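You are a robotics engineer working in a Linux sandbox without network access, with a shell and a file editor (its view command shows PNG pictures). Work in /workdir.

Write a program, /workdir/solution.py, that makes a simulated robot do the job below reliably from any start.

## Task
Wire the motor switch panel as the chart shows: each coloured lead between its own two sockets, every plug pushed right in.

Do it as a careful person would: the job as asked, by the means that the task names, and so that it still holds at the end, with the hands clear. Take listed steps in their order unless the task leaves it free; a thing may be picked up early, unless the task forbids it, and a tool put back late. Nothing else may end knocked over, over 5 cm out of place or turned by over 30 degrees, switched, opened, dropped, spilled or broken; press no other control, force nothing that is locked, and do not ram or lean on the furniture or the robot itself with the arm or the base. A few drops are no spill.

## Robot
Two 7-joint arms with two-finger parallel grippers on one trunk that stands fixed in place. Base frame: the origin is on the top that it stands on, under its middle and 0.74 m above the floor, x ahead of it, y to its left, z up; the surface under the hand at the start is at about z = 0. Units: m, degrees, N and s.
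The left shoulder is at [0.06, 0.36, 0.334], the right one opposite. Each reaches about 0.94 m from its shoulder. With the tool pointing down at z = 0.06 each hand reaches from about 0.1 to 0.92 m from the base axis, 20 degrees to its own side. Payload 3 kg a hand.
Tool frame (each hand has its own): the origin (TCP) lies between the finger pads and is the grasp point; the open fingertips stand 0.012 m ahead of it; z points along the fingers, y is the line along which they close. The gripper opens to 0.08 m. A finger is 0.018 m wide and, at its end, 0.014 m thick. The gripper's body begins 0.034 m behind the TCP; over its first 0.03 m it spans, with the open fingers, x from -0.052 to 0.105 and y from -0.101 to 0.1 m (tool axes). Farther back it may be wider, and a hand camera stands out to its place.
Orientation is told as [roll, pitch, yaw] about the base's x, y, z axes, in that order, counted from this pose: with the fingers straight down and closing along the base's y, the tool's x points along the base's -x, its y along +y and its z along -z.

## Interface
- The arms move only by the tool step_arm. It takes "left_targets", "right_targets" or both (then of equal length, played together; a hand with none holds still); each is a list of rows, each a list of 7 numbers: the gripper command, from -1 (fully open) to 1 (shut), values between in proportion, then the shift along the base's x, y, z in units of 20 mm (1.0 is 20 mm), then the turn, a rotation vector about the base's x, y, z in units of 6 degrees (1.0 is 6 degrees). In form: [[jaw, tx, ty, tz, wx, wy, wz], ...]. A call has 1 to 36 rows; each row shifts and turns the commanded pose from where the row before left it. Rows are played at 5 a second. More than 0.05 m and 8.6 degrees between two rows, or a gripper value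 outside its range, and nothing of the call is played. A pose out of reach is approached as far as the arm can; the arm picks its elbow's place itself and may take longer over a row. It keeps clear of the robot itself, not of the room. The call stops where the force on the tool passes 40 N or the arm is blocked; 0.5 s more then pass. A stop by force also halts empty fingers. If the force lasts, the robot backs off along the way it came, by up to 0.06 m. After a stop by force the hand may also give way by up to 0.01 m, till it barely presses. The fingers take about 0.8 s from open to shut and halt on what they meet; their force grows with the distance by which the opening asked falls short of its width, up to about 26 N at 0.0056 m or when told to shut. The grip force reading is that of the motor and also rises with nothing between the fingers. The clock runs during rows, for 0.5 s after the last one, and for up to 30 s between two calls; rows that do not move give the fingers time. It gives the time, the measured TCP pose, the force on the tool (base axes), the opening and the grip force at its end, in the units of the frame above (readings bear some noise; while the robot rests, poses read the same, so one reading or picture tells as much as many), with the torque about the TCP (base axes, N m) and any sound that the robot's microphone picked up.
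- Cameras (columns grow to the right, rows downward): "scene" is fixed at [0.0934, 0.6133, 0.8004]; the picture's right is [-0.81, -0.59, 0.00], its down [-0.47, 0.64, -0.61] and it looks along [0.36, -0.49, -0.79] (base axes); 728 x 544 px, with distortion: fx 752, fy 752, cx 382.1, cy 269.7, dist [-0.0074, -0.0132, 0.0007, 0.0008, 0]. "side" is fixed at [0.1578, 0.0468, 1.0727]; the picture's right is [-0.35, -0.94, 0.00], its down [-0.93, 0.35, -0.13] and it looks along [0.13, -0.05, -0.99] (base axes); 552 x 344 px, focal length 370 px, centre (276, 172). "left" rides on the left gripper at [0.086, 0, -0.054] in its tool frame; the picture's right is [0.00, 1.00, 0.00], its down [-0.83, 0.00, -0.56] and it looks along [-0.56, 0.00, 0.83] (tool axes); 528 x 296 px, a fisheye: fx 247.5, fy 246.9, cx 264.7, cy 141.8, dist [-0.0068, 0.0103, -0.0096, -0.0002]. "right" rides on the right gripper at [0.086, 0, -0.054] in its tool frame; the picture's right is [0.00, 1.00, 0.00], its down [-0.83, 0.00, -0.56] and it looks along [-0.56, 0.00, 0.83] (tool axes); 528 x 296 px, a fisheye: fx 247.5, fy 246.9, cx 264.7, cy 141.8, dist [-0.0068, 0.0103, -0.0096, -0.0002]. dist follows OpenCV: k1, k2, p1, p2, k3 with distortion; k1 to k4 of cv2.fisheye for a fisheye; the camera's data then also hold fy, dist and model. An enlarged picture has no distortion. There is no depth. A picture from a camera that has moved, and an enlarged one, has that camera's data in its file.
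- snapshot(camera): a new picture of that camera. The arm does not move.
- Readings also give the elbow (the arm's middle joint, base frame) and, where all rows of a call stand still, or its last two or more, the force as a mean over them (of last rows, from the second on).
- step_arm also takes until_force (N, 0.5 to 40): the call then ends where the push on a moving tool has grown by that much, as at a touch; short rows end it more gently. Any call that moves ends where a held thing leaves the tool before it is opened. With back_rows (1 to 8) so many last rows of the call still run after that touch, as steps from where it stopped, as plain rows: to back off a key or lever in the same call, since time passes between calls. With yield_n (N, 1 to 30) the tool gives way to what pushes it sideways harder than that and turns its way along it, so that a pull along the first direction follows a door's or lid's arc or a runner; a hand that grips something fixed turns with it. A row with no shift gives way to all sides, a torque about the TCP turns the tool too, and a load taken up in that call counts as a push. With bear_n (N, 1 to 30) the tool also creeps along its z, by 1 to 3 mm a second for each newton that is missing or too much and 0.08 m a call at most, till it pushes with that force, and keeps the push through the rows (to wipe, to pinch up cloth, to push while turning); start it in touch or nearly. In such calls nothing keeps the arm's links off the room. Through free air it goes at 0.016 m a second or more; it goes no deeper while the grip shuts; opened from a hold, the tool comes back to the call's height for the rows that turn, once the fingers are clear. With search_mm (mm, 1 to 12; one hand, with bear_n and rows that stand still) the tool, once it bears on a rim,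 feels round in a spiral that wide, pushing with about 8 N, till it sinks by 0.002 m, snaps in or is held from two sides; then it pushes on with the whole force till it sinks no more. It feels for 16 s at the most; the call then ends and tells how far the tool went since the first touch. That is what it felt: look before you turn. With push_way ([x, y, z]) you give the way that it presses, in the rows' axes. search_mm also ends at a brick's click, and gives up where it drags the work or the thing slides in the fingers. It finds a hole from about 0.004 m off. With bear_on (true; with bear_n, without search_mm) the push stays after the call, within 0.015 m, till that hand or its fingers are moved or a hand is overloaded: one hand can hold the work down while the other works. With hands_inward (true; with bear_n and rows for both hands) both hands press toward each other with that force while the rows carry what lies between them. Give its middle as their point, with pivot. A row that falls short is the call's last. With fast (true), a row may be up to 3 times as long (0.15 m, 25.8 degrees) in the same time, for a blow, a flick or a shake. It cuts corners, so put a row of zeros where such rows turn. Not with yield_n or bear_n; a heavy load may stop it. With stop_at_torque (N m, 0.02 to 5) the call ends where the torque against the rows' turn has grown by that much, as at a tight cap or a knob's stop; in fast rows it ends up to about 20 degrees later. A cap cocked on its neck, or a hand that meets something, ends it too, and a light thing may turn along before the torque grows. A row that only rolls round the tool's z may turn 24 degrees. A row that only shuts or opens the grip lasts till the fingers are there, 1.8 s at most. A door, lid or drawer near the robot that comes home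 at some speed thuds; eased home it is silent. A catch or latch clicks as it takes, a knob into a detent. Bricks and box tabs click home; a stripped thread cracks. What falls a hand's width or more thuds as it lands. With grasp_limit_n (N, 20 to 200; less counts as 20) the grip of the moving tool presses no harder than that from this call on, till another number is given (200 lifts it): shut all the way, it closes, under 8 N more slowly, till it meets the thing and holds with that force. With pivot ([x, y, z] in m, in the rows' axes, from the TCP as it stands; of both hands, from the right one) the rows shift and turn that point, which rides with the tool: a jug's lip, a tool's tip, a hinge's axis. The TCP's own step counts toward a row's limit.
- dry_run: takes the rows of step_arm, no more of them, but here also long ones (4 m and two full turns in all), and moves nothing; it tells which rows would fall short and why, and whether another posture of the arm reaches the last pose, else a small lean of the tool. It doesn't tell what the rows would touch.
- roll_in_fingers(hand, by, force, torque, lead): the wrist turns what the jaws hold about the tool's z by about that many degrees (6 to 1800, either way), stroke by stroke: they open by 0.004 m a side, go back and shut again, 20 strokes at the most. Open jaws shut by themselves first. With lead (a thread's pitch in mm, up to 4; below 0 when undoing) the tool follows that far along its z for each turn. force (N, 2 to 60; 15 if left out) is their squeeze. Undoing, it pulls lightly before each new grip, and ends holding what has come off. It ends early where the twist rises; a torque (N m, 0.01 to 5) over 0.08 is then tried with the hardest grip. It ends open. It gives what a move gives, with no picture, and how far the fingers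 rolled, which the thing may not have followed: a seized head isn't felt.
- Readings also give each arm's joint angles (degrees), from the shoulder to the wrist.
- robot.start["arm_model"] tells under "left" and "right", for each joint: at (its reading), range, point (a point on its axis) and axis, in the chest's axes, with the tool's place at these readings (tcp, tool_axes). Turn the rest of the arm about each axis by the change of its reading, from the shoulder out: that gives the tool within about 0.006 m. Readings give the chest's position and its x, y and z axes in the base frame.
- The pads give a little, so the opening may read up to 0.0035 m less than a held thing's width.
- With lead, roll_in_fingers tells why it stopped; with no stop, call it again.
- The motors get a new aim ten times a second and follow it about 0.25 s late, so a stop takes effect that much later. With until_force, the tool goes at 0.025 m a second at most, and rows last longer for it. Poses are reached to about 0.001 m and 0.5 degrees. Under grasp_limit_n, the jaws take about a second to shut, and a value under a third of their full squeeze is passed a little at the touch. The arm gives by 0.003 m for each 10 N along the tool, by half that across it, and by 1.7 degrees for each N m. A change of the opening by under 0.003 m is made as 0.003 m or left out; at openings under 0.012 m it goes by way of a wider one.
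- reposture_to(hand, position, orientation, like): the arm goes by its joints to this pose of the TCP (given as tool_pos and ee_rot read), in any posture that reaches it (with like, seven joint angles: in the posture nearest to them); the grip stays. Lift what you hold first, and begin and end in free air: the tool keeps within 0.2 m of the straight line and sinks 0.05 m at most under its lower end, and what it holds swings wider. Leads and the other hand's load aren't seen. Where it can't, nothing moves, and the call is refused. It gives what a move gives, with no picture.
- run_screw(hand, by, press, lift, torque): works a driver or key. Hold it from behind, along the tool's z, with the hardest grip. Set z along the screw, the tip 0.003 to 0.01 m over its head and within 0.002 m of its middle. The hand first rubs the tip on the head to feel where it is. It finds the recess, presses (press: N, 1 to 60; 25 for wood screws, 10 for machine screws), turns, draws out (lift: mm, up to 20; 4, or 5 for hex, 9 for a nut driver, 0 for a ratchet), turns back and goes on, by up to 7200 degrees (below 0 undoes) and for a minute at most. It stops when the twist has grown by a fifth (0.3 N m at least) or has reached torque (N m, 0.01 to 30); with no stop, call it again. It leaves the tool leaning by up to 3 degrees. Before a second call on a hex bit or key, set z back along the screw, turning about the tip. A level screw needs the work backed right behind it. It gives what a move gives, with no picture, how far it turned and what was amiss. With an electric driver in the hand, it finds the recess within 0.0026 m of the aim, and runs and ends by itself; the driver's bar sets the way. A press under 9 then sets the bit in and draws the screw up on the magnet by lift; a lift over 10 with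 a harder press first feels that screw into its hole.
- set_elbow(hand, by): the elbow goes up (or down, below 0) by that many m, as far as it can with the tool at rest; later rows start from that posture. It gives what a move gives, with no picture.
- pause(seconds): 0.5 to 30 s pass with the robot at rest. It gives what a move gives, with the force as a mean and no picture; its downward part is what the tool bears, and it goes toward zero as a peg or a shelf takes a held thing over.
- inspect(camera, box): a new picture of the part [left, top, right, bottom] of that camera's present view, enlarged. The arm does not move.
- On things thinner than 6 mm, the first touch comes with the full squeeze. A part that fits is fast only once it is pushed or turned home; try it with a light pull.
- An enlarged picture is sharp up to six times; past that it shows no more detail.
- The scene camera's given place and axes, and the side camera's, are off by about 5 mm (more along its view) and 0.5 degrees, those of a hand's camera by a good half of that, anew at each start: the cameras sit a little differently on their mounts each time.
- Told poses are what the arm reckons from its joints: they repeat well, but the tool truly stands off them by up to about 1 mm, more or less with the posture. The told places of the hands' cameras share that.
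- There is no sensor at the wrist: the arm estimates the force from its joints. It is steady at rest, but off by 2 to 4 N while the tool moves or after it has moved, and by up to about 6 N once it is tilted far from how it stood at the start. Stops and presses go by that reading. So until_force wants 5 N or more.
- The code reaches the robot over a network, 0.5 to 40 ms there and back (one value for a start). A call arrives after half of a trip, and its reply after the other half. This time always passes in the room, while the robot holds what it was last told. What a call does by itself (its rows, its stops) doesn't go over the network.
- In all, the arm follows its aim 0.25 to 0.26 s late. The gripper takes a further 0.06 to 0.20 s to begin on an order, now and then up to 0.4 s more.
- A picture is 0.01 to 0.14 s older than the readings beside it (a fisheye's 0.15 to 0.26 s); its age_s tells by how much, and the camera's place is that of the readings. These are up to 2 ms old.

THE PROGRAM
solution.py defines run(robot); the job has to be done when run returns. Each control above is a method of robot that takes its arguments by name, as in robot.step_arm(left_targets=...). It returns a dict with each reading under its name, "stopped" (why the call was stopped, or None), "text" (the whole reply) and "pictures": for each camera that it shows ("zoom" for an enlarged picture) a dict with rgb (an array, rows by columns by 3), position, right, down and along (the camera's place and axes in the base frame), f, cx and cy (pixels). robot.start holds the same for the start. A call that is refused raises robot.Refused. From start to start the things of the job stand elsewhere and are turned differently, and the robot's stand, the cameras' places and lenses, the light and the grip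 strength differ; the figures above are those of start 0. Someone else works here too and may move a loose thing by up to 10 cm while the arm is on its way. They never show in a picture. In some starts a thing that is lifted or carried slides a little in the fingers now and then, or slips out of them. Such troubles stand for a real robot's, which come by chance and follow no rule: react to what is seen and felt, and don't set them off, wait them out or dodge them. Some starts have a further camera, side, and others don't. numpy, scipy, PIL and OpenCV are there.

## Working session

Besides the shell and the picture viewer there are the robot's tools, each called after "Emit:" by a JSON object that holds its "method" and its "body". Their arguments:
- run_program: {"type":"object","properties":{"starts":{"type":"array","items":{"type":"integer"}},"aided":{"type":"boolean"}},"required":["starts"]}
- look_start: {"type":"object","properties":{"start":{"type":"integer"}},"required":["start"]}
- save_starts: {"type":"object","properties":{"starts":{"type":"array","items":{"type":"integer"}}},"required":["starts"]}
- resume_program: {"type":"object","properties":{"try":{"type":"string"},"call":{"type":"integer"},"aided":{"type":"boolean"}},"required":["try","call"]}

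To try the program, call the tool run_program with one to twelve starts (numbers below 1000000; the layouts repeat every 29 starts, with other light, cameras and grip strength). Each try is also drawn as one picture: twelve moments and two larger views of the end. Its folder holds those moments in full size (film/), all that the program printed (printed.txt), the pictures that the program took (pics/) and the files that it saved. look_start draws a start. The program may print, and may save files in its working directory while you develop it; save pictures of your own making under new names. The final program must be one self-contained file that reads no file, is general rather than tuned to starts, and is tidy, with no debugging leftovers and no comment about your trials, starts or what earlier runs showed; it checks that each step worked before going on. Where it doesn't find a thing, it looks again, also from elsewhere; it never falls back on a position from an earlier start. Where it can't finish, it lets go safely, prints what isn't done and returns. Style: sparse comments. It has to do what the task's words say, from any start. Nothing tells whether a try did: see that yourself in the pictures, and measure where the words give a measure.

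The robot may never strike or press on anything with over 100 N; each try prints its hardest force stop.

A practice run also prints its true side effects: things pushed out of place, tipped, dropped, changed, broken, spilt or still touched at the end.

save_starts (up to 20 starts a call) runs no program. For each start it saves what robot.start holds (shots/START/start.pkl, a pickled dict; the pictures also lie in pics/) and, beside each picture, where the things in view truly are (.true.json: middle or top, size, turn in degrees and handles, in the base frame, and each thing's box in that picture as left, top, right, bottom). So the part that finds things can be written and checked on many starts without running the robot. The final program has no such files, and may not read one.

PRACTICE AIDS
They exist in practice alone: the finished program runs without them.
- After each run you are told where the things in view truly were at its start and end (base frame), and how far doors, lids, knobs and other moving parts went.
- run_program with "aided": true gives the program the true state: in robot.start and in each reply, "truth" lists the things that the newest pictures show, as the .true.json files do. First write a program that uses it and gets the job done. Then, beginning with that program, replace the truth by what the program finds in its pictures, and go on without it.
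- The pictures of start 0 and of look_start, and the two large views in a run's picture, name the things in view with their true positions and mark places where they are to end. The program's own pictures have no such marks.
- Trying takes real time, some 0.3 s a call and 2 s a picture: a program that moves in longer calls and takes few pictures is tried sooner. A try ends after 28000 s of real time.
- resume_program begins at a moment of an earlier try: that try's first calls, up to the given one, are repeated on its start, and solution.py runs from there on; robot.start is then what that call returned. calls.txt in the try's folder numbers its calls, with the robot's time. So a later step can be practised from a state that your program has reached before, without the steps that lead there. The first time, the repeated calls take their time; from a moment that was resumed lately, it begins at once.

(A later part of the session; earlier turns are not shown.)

View /workdir/tmp/a.png

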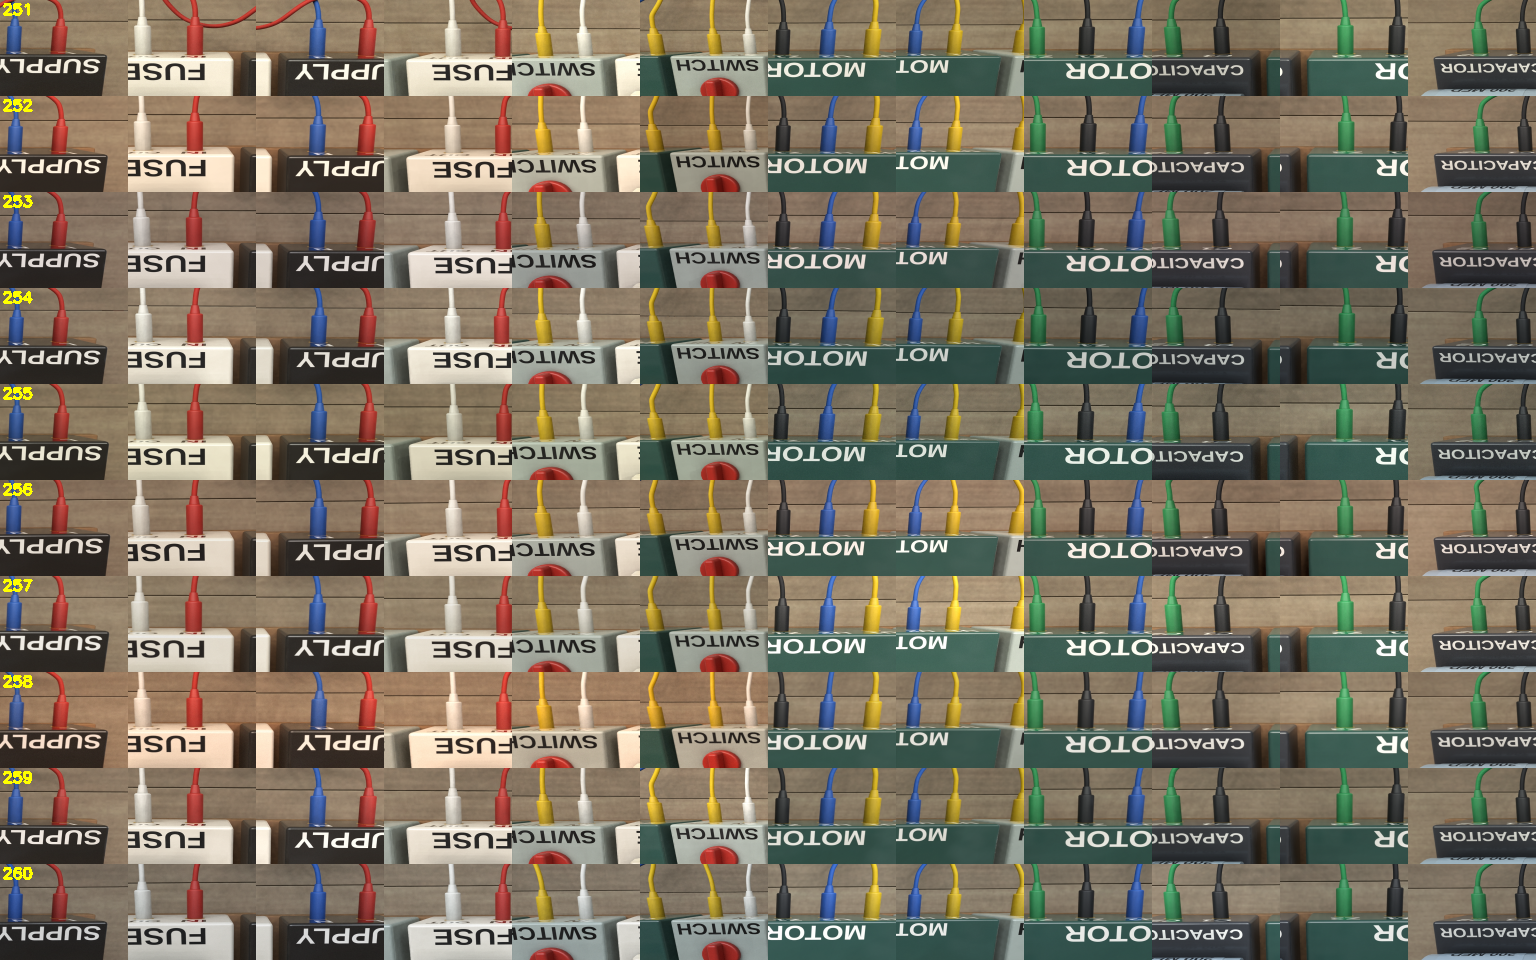

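Emit:
{"method": "run_program", "body": {"starts": [232,233,234,235,236,237,238,239,240,241]}}

```text
start 232: the program ran to its end; ended at 466 s after 322 calls; force stops 0; side effects: none; picture: runs/053_start232/film.png
truly, at the start (base frame, m): yellow link lead middle [0.267, 0.234, 0.003]; yellow plug middle [0.35, 0.254, 0.006], turned -92.0 degrees; yellow plug middle [0.348, 0.208, 0.006], turned -92.0 degrees; green link lead middle [0.247, 0.145, 0.003]; green plug middle [0.332, 0.151, 0.006], turned -102.0 degrees; green plug middle [0.323, 0.106, 0.006], turned -101.0 degrees; blue link lead middle [0.26, -0.023, 0.003]; blue plug middle [0.379, 0.068, 0.006], turned -99.0 degrees; blue plug middle [0.345, -0.145, 0.006], turned -99.0 degrees; red link lead middle [0.246, -0.251, 0.003]; red plug middle [0.32, -0.208, 0.006], turned -75.0 degrees; red plug middle [0.332, -0.252, 0.006], turned -75.0 degrees; black link lead middle [0.299, -0.327, 0.003]; black plug middle [0.385, -0.325, 0.006], turned -103.0 degrees; black plug middle [0.374, -0.369, 0.006], turned -103.0 degrees; white link lead middle [0.304, 0.38, 0.003]
truly, at the end (base frame, m): yellow link lead middle [0.34, -0.055, 0.034]; yellow plug middle [0.42, -0.022, 0.05], turned -90.0 degrees; yellow plug middle [0.42, -0.086, 0.05], turned -90.0 degrees; green link lead middle [0.352, -0.25, 0.036]; green plug middle [0.42, -0.302, 0.05], turned -90.0 degrees; green plug middle [0.42, -0.2, 0.05], turned -89.0 degrees; blue link lead middle [0.341, 0.03, 0.028]; blue plug middle [0.42, 0.182, 0.05], turned -90.0 degrees; blue plug middle [0.42, -0.124, 0.05], turned -90.0 degrees; red link lead middle [0.353, 0.167, 0.037]; red plug middle [0.42, 0.118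, 0.05], turned -91.0 degrees; red plug middle [0.42, 0.22, 0.05], turned -90.0 degrees; black link lead middle [0.342, -0.212, 0.036]; black plug middle [0.42, -0.162, 0.05], turned -90.0 degrees; black plug middle [0.42, -0.264, 0.05], turned -90.0 degrees; white link lead middle [0.34, 0.048, 0.036]
All six leads are wired and every plug is right in.

start 233: the program ran to its end; ended at 491 s after 338 calls; force stops 1, the hardest at 40 N; side effects: none; picture: runs/053_start233/film.png
truly, at the start (base frame, m): yellow link lead middle [0.217, 0.243, 0.003]; yellow plug middle [0.302, 0.249, 0.006], turned -101.0 degrees; yellow plug middle [0.293, 0.204, 0.006], turned -101.0 degrees; green link lead middle [0.161, 0.089, 0.003]; green plug middle [0.229, 0.141, 0.006], turned -68.0 degrees; green plug middle [0.247, 0.099, 0.006], turned -68.0 degrees; blue link lead middle [0.181, -0.048, 0.003]; blue plug middle [0.295, 0.047, 0.006], turned -96.0 degrees; blue plug middle [0.271, -0.166, 0.006], turned -96.0 degrees; red link lead middle [0.223, -0.245, 0.003]; red plug middle [0.303, -0.213, 0.006], turned -84.0 degrees; red plug middle [0.308, -0.258, 0.006], turned -83.0 degrees; black link lead middle [0.225, -0.326, 0.003]; black plug middle [0.31, -0.314, 0.006], turned -98.0 degrees; black plug middle [0.304, -0.36, 0.006], turned -98.0 degrees; white link lead middle [0.245, 0.338, 0.003]
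truly, at the end (base frame, m): yellow link lead middle [0.29, -0.054, 0.034]; yellow plug middle [0.37, -0.022, 0.05], turned -90.0 degrees; yellow plug middle [0.37, -0.086, 0.05], turned -90.0 degrees; green link lead middle [0.303, -0.249, 0.036]; green plug middle [0.37, -0.302, 0.05], turned -90.0 degrees; green plug middle [0.37, -0.2, 0.05], turned -90.0 degrees; blue link lead middle [0.291, 0.03, 0.029]; blue plug middle [0.37, 0.182, 0.05], turned -90.0 degrees; blue plug middle [0.37, -0.124, 0.05], turned -90.0 degrees; red link lead middle [0.303, 0.167, 0.038]; red plug middle [0.37, 0.118, 0.05], turned -91.0 degrees; red plug middle [0.37, 0.22, 0.05], turned -90.0 degrees; black link lead middle [0.293, -0.212, 0.034]; black plug middle [0.37, -0.162, 0.05], turned -90.0 degrees; black plug middle [0.37, -0.264, 0.05], turned -90.0 degrees; white link lead middle [0.29, 0.048, 0.036]
Trying again: the green lead is not between the pads
All six leads are wired and every plug is right in.

start 234: the program ran to its end; ended at 512 s after 346 calls; force stops 0; side effects: none; picture: runs/053_start234/film.png
truly, at the start (base frame, m): yellow link lead middle [0.229, 0.11, 0.003]; yellow plug middle [0.31, 0.14, 0.006], turned -85.0 degrees; yellow plug middle [0.314, 0.094, 0.006], turned -85.0 degrees; green link lead middle [0.288, 0.048, 0.003]; green plug middle [0.373, 0.061, 0.006], turned -96.0 degrees; green plug middle [0.367, 0.015, 0.006], turned -96.0 degrees; blue link lead middle [0.242, -0.149, 0.003]; blue plug middle [0.331, -0.03, 0.006], turned -83.0 degrees; blue plug middle [0.358, -0.243, 0.006], turned -83.0 degrees; red link lead middle [0.245, -0.327, 0.003]; red plug middle [0.329, -0.31, 0.006],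 turned -94.0 degrees; red plug middle [0.325, -0.356, 0.006], turned -94.0 degrees; black link lead middle [0.219, -0.408, 0.003]; black plug middle [0.304, -0.393, 0.006], turned -95.0 degrees; black plug middle [0.3, -0.438, 0.006], turned -95.0 degrees; white link lead middle [0.392, 0.273, 0.003]
truly, at the end (base frame, m): yellow link lead middle [0.341, -0.156, 0.032]; yellow plug middle [0.42, -0.122, 0.05], turned -90.0 degrees; yellow plug middle [0.42, -0.186, 0.05], turned -90.0 degrees; green link lead middle [0.353, -0.348, 0.034]; green plug middle [0.42, -0.402, 0.05], turned -90.0 degrees; green plug middle [0.42, -0.3, 0.05], turned -90.0 degrees; blue link lead middle [0.342, -0.072, 0.028]; blue plug middle [0.42, 0.082, 0.05], turned -90.0 degrees; blue plug middle [0.42, -0.224, 0.05], turned -90.0 degrees; red link lead middle [0.353, 0.066, 0.039]; red plug middle [0.42, 0.018, 0.05], turned -90.0 degrees; red plug middle [0.42, 0.12, 0.05], turned -90.0 degrees; black link lead middle [0.342, -0.312, 0.035]; black plug middle [0.42, -0.262, 0.05], turned -90.0 degrees; black plug middle [0.42, -0.364, 0.05], turned -90.0 degrees; white link lead middle [0.342, -0.053, 0.031]
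All six leads are wired and every plug is right in.

start 235: the program ran to its end; ended at 478 s after 322 calls; force stops 0; side effects: none; picture: runs/053_start235/film.png
truly, at the start (base frame, m): yellow link lead middle [0.265, 0.147, 0.003]; yellow plug middle [0.345, 0.177, 0.006], turned -85.0 degrees; yellow plug middle [0.349, 0.131, 0.006], turned -85.0 degrees; green link lead middle [0.296, 0.052, 0.003]; green plug middle [0.372, 0.09, 0.006], turned -77.0 degrees; green plug middle [0.382, 0.045, 0.006], turned -77.0 degrees; blue link lead middle [0.231, -0.109, 0.003]; blue plug middle [0.301, 0.022, 0.006], turned -75.0 degrees; blue plug middle [0.358, -0.186, 0.006], turned -75.0 degrees; red link lead middle [0.24, -0.268, 0.003]; red plug middle [0.317, -0.232, 0.006], turned -81.0 degrees; red plug middle [0.325, -0.278, 0.006], turned -81.0 degrees; black link lead middle [0.281, -0.338, 0.003]; black plug middle [0.365, -0.319, 0.006], turned -93.0 degrees; black plug middle [0.363, -0.365, 0.006], turned -93.0 degrees; white link lead middle [0.327, 0.324, 0.003]
truly, at the end (base frame, m): yellow link lead middle [0.34, -0.105, 0.034]; yellow plug middle [0.42, -0.072, 0.05], turned -90.0 degrees; yellow plug middle [0.42, -0.136, 0.05], turned -90.0 degrees; green link lead middle [0.352, -0.299, 0.032]; green plug middle [0.42, -0.352, 0.05], turned -91.0 degrees; green plug middle [0.42, -0.25, 0.05], turned -89.0 degrees; blue link lead middle [0.342, -0.02, 0.028]; blue plug middle [0.42, 0.132, 0.05], turned -90.0 degrees; blue plug middle [0.42, -0.174, 0.05], turned -90.0 degrees; red link lead middle [0.353, 0.117, 0.038]; red plug middle [0.42, 0.068, 0.05], turned -90.0 degrees; red plug middle [0.42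, 0.17, 0.05], turned -90.0 degrees; black link lead middle [0.342, -0.262, 0.035]; black plug middle [0.42, -0.212, 0.05], turned -90.0 degrees; black plug middle [0.42, -0.314, 0.05], turned -89.0 degrees; white link lead middle [0.34, -0.002, 0.035]
All six leads are wired and every plug is right in.

start 236: the program ran to its end; ended at 499 s after 340 calls; force stops 0; side effects: none; picture: runs/053_start236/film.png
truly, at the start (base frame, m): yellow link lead middle [0.214, 0.219, 0.003]; yellow plug middle [0.299, 0.223, 0.006], turned -102.0 degrees; yellow plug middle [0.29, 0.178, 0.006], turned -102.0 degrees; green link lead middle [0.292, 0.142, 0.003]; green plug middle [0.368, 0.181, 0.006], turned -78.0 degrees; green plug middle [0.377, 0.136, 0.006], turned -78.0 degrees; blue link lead middle [0.255, -0.051, 0.003]; blue plug middle [0.344, 0.068, 0.006], turned -84.0 degrees; blue plug middle [0.369, -0.146, 0.006], turned -83.0 degrees; red link lead middle [0.198, -0.109, 0.004]; red plug middle [0.279, -0.08, 0.006], turned -86.0 degrees; red plug middle [0.281, -0.126, 0.006], turned -85.0 degrees; black link lead middle [0.282, -0.241, 0.003]; black plug middle [0.367, -0.236, 0.006], turned -102.0 degrees; black plug middle [0.358, -0.281, 0.006], turned -101.0 degrees; white link lead middle [0.249, 0.319, 0.003]
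truly, at the end (base frame, m): yellow link lead middle [0.342, -0.056, 0.032]; yellow plug middle [0.42, -0.022, 0.05], turned -90.0 degrees; yellow plug middle [0.42, -0.086, 0.05], turned -90.0 degrees; green link lead middle [0.352, -0.25, 0.037]; green plug middle [0.42, -0.302, 0.05], turned -90.0 degrees; green plug middle [0.42, -0.2, 0.05], turned -89.0 degrees; blue link lead middle [0.341, 0.03, 0.029]; blue plug middle [0.42, 0.182, 0.05], turned -90.0 degrees; blue plug middle [0.42, -0.124, 0.05], turned -90.0 degrees; red link lead middle [0.352, 0.169, 0.037]; red plug middle [0.42, 0.118, 0.05], turned -90.0 degrees; red plug middle [0.42, 0.22, 0.05], turned -90.0 degrees; black link lead middle [0.342, -0.212, 0.035]; black plug middle [0.42, -0.162, 0.05], turned -90.0 degrees; black plug middle [0.42, -0.264, 0.05], turned -89.0 degrees; white link lead middle [0.34, 0.048, 0.035]
All six leads are wired and every plug is right in.

start 237: the program ran to its end; ended at 465 s after 320 calls; force stops 0; side effects: none; picture: runs/053_start237/film.png
truly, at the start (base frame, m): yellow link lead middle [0.222, 0.203, 0.003]; yellow plug middle [0.304, 0.227, 0.006], turned -89.0 degrees; yellow plug middle [0.305, 0.181, 0.006], turned -89.0 degrees; green link lead middle [0.202, 0.053, 0.003]; green plug middle [0.283, 0.08, 0.006], turned -86.0 degrees; green plug middle [0.286, 0.034, 0.006], turned -86.0 degrees; blue link lead middle [0.272, -0.044, 0.003]; blue plug middle [0.386, 0.051, 0.006], turned -97.0 degrees; blue plug middle [0.361, -0.163, 0.006], turned -97.0 degrees; red link lead middle [0.249, -0.244, 0.003]; red plug middle [0.326, -0.207, 0.006], turned -81.0 degrees; red plug middle [0.334, -0.253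, 0.006], turned -81.0 degrees; black link lead middle [0.265, -0.343, 0.003]; black plug middle [0.343, -0.309, 0.006], turned -82.0 degrees; black plug middle [0.35, -0.355, 0.006], turned -82.0 degrees; white link lead middle [0.245, 0.341, 0.003]
truly, at the end (base frame, m): yellow link lead middle [0.34, -0.054, 0.034]; yellow plug middle [0.42, -0.022, 0.05], turned -90.0 degrees; yellow plug middle [0.42, -0.086, 0.05], turned -90.0 degrees; green link lead middle [0.352, -0.25, 0.036]; green plug middle [0.42, -0.302, 0.05], turned -90.0 degrees; green plug middle [0.42, -0.2, 0.05], turned -89.0 degrees; blue link lead middle [0.342, 0.029, 0.027]; blue plug middle [0.42, 0.182, 0.05], turned -90.0 degrees; blue plug middle [0.42, -0.124, 0.05], turned -90.0 degrees; red link lead middle [0.353, 0.167, 0.038]; red plug middle [0.42, 0.118, 0.05], turned -91.0 degrees; red plug middle [0.42, 0.22, 0.05], turned -90.0 degrees; black link lead middle [0.342, -0.212, 0.034]; black plug middle [0.42, -0.162, 0.05], turned -90.0 degrees; black plug middle [0.42, -0.264, 0.05], turned -90.0 degrees; white link lead middle [0.34, 0.048, 0.035]
All six leads are wired and every plug is right in.

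start 238: the program ran to its end; ended at 467 s after 323 calls; force stops 0; side effects: none; picture: runs/053_start238/film.png
truly, at the start (base frame, m): yellow link lead middle [0.204, 0.156, 0.003]; yellow plug middle [0.286, 0.182, 0.006], turned -88.0 degrees; yellow plug middle [0.288, 0.136, 0.006], turned -88.0 degrees; green link lead middle [0.285, 0.121, 0.003]; green plug middle [0.356, 0.168, 0.006], turned -72.0 degrees; green plug middle [0.37, 0.125, 0.006], turned -72.0 degrees; blue link lead middle [0.246, -0.076, 0.003]; blue plug middle [0.315, 0.056, 0.006], turned -74.0 degrees; blue plug middle [0.375, -0.15, 0.006], turned -74.0 degrees; red link lead middle [0.252, -0.217, 0.003]; red plug middle [0.335, -0.199, 0.006], turned -94.0 degrees; red plug middle [0.332, -0.245, 0.006], turned -93.0 degrees; black link lead middle [0.262, -0.382, 0.003]; black plug middle [0.336, -0.338, 0.006], turned -75.0 degrees; black plug middle [0.348, -0.383, 0.006], turned -75.0 degrees; white link lead middle [0.246, 0.283, 0.003]
truly, at the end (base frame, m): yellow link lead middle [0.342, -0.055, 0.031]; yellow plug middle [0.42, -0.022, 0.05], turned -90.0 degrees; yellow plug middle [0.42, -0.086, 0.05], turned -90.0 degrees; green link lead middle [0.352, -0.25, 0.036]; green plug middle [0.42, -0.302, 0.05], turned -90.0 degrees; green plug middle [0.42, -0.2, 0.05], turned -89.0 degrees; blue link lead middle [0.342, 0.03, 0.027]; blue plug middle [0.42, 0.182, 0.05], turned -90.0 degrees; blue plug middle [0.42, -0.124, 0.05], turned -90.0 degrees; red link lead middle [0.353, 0.167, 0.037]; red plug middle [0.42, 0.118, 0.05], turned -90.0 degrees; red plug middle [0.42, 0.22, 0.05], turned -90.0 degrees; black link lead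 middle [0.342, -0.212, 0.036]; black plug middle [0.42, -0.162, 0.05], turned -90.0 degrees; black plug middle [0.42, -0.264, 0.05], turned -90.0 degrees; white link lead middle [0.34, 0.047, 0.035]
All six leads are wired and every plug is right in.

start 239: the program ran to its end; ended at 522 s after 354 calls; force stops 0; side effects: none; picture: runs/053_start239/film.png
truly, at the start (base frame, m): yellow link lead middle [0.27, 0.311, 0.003]; yellow plug middle [0.353, 0.335, 0.006], turned -89.0 degrees; yellow plug middle [0.354, 0.289, 0.006], turned -89.0 degrees; green link lead middle [0.288, 0.239, 0.003]; green plug middle [0.373, 0.241, 0.006], turned -104.0 degrees; green plug middle [0.362, 0.196, 0.006], turned -104.0 degrees; blue link lead middle [0.212, 0.048, 0.004]; blue plug middle [0.325, 0.144, 0.006], turned -95.0 degrees; blue plug middle [0.304, -0.07, 0.006], turned -98.0 degrees; red link lead middle [0.237, -0.043, 0.003]; red plug middle [0.29, 0.025, 0.006], turned -53.0 degrees; red plug middle [0.316, -0.013, 0.006], turned -54.0 degrees; black link lead middle [0.28, -0.2, 0.003]; black plug middle [0.365, -0.204, 0.006], turned -108.0 degrees; black plug middle [0.351, -0.248, 0.006], turned -108.0 degrees; white link lead middle [0.393, 0.477, 0.003]
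truly, at the end (base frame, m): yellow link lead middle [0.341, 0.045, 0.033]; yellow plug middle [0.42, 0.078, 0.05], turned -90.0 degrees; yellow plug middle [0.42, 0.014, 0.05], turned -89.0 degrees; green link lead middle [0.352, -0.149, 0.036]; green plug middle [0.42, -0.202, 0.05], turned -91.0 degrees; green plug middle [0.42, -0.1, 0.05], turned -90.0 degrees; blue link lead middle [0.342, 0.13, 0.028]; blue plug middle [0.42, 0.282, 0.05], turned -90.0 degrees; blue plug middle [0.42, -0.024, 0.05], turned -90.0 degrees; red link lead middle [0.353, 0.268, 0.035]; red plug middle [0.42, 0.218, 0.05], turned -91.0 degrees; red plug middle [0.42, 0.32, 0.05], turned -90.0 degrees; black link lead middle [0.342, -0.112, 0.037]; black plug middle [0.42, -0.062, 0.05], turned -90.0 degrees; black plug middle [0.42, -0.164, 0.05], turned -90.0 degrees; white link lead middle [0.341, 0.147, 0.032]
All six leads are wired and every plug is right in.

start 240: the program ran to its end; ended at 909 s after 693 calls; force stops 0; side effects: rail black a is still touched; rail black b is still touched; picture: runs/053_start240/film.png
truly, at the start (base frame, m): yellow link lead middle [0.203, 0.155, 0.003]; yellow plug middle [0.284, 0.181, 0.006], turned -87.0 degrees; yellow plug middle [0.286, 0.138, 0.006], turned -85.0 degrees; green link lead middle [0.288, 0.104, 0.003]; green plug middle [0.365, 0.141, 0.006], turned -79.0 degrees; green plug middle [0.373, 0.096, 0.006], turned -80.0 degrees; blue link lead middle [0.227, -0.053, 0.003]; blue plug middle [0.303, 0.075, 0.006], turned -77.0 degrees; blue plug middle [0.351, -0.134, 0.006], turned -77.0 degrees; red link lead middle [0.284, -0.24, 0.005]; red plug middle [0.356, -0.191, 0.006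], turned -68.0 degrees; red plug middle [0.366, -0.23, 0.006], turned -68.0 degrees; black link lead middle [0.29, -0.296, 0.004]; black plug middle [0.368, -0.329, 0.006], turned -125.0 degrees; black plug middle [0.348, -0.356, 0.006], turned -120.0 degrees; white link lead middle [0.347, 0.326, 0.003]
truly, at the end (base frame, m): yellow link lead middle [0.341, -0.056, 0.032]; yellow plug middle [0.42, -0.022, 0.05], turned -90.0 degrees; yellow plug middle [0.42, -0.086, 0.05], turned -90.0 degrees; green link lead middle [0.418, 0.565, 0.004]; green plug middle [0.508, 0.579, 0.006], turned -96.0 degrees; green plug middle [0.49, 0.528, 0.006], turned -93.0 degrees; blue link lead middle [0.341, 0.03, 0.029]; blue plug middle [0.42, 0.182, 0.05], turned -90.0 degrees; blue plug middle [0.42, -0.124, 0.05], turned -90.0 degrees; red link lead middle [0.352, 0.166, 0.04]; red plug middle [0.42, 0.118, 0.05], turned -90.0 degrees; red plug middle [0.42, 0.22, 0.05], turned -90.0 degrees; black link lead middle [0.252, 0.639, 0.337]; black plug middle [0.337, 0.646, 0.325], turned 94.0 degrees; black plug middle [0.327, 0.635, 0.327], turned 92.0 degrees; white link lead middle [0.34, 0.049, 0.033]
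Trying again: the fingers met something beside the black lead
Trying again: the black lead is not between the pads
Trying again: the black lead is no longer where it was
Trying again: the black lead is no longer where it was
Trying again: the black lead is no longer where it was
Trying again: the black lead is no longer where it was
Trying again: the black lead is no longer where it was
Trying again: the black lead is no longer where it was
Trying again: the black lead is no longer where it was
Trying again: the black lead is no longer where it was
Trying again: the black lead is no longer where it was
Trying again: the black lead is no longer where it was
Trying again: the black lead is no longer where it was
Trying again: the black lead is no longer where it was
Trying again: the black lead is no longer where it was
Trying again: the black lead is no longer where it was
Trying again: the black lead is no longer where it was
Trying again: the black lead is no longer where it was
Trying again: the black lead is no longer where it was
Trying again: the black lead is no longer where it was
Trying again: the black lead is no longer where it was
Giving up: too many attempts failed
Not done: the black lead is not wired; the green lead is not wired

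start 241: the program ran to its end; ended at 510 s after 343 calls; force stops 0; side effects: none; picture: runs/053_start241/film.png
truly, at the start (base frame, m): yellow link lead middle [0.231, 0.2, 0.003]; yellow plug middle [0.314, 0.223, 0.006], turned -90.0 degrees; yellow plug middle [0.314, 0.177, 0.006], turned -90.0 degrees; green link lead middle [0.243, 0.123, 0.003]; green plug middle [0.327, 0.142, 0.006], turned -93.0 degrees; green plug middle [0.325, 0.096, 0.006], turned -93.0 degrees; blue link lead middle [0.215, -0.07, 0.003]; blue plug middle [0.295, 0.056, 0.006], turned -79.0 degrees; blue plug middle [0.336, -0.155, 0.006], turned -79.0 degrees; red link lead middle [0.258, -0.238, 0.003]; red plug middle [0.334, -0.199, 0.006], turned -78.0 degrees; red plug middle [0.343, -0.244, 0.006], turned -78.0 degrees; black link lead middle [0.249, -0.331, 0.003]; black plug middle [0.325, -0.292, 0.006], turned -78.0 degrees; black plug middle [0.335, -0.337, 0.006], turned -78.0 degrees; white link lead middle [0.353, 0.327, 0.003]
truly, at the end (base frame, m): yellow link lead middle [0.341, -0.054, 0.033]; yellow plug middle [0.42, -0.022, 0.05], turned -90.0 degrees; yellow plug middle [0.42, -0.086, 0.05], turned -90.0 degrees; green link lead middle [0.353, -0.249, 0.035]; green plug middle [0.42, -0.302, 0.05], turned -90.0 degrees; green plug middle [0.42, -0.2, 0.05], turned -90.0 degrees; blue link lead middle [0.345, 0.031, 0.022]; blue plug middle [0.42, 0.182, 0.05], turned -90.0 degrees; blue plug middle [0.42, -0.124, 0.05], turned -90.0 degrees; red link lead middle [0.353, 0.167, 0.037]; red plug middle [0.42, 0.118, 0.05], turned -90.0 degrees; red plug middle [0.42, 0.22, 0.05], turned -90.0 degrees; black link lead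 middle [0.342, -0.212, 0.035]; black plug middle [0.42, -0.162, 0.05], turned -90.0 degrees; black plug middle [0.42, -0.264, 0.05], turned -90.0 degrees; white link lead middle [0.342, 0.047, 0.03]
All six leads are wired and every plug is right in.
```

View /workdir/runs/053_start240/film.png

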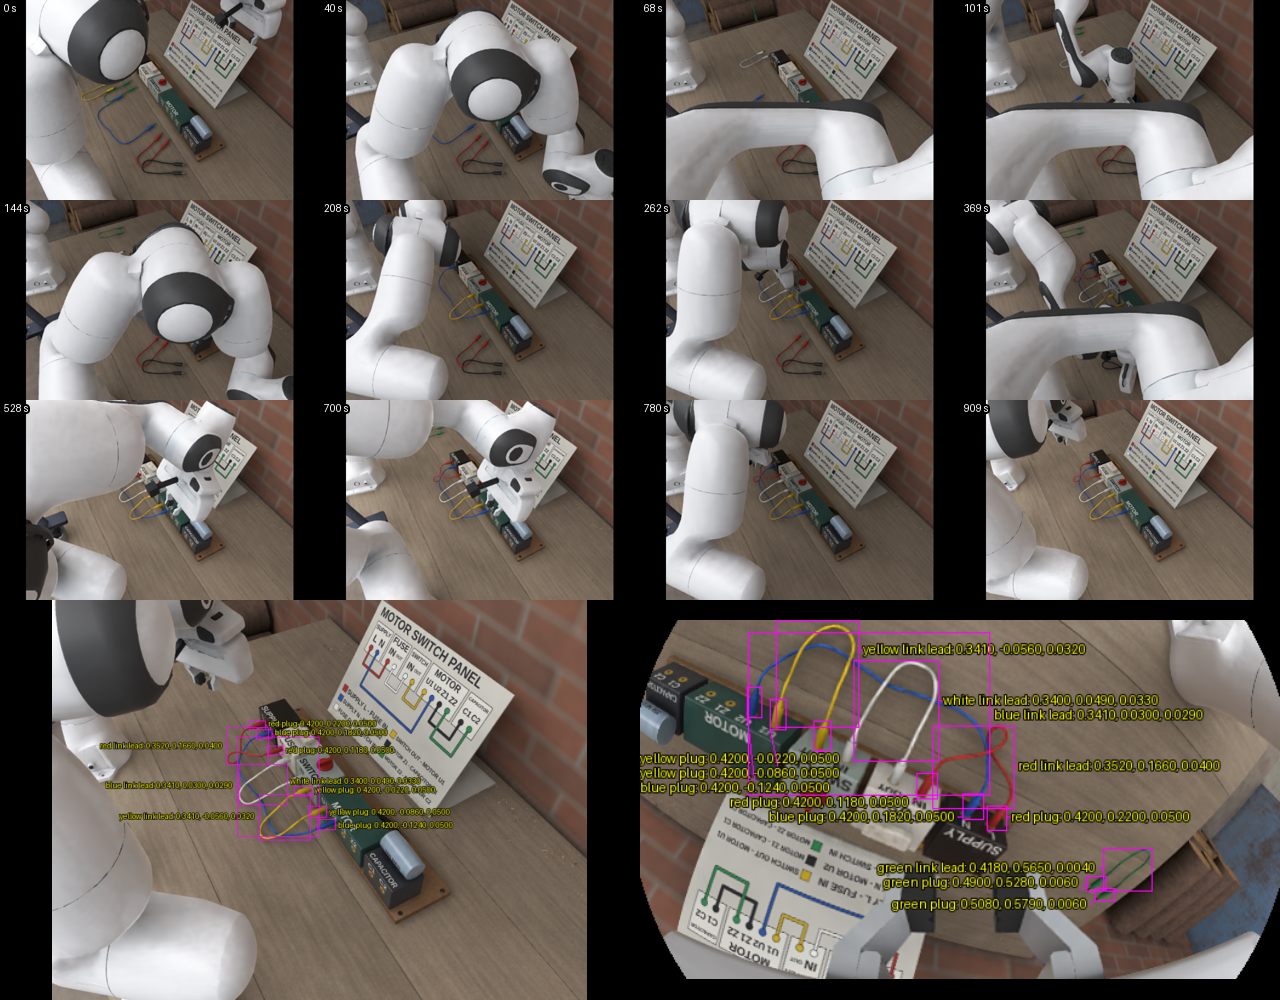

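```bash
cd /workdir && wc -l src/*.py solution.py && ls runs/053_start240 && ls runs/053_start240/pics | wc -l && wc -l runs/053_start240/calls.txt && head -5 runs/053_start240/calls.txt | cut -c1-250
```

```text
   109 src/a_head.py
    30 src/b_calib.py
    87 src/c_panel.py
    45 src/d_chart.py
   162 src/e_leads.py
   152 src/f_survey.py
   157 src/g_arms.py
   290 src/h_plan.py
   398 src/i_job.py
  1422 solution.py
  2852 total
calls.txt
film
film.png
pics
printed.txt
solution.py
424
693 runs/053_start240/calls.txt
1 2.4 s step_arm
2 2.4 s snapshot
3 2.9 s snapshot
4 5.0 s step_arm
5 5.0 s snapshot
```

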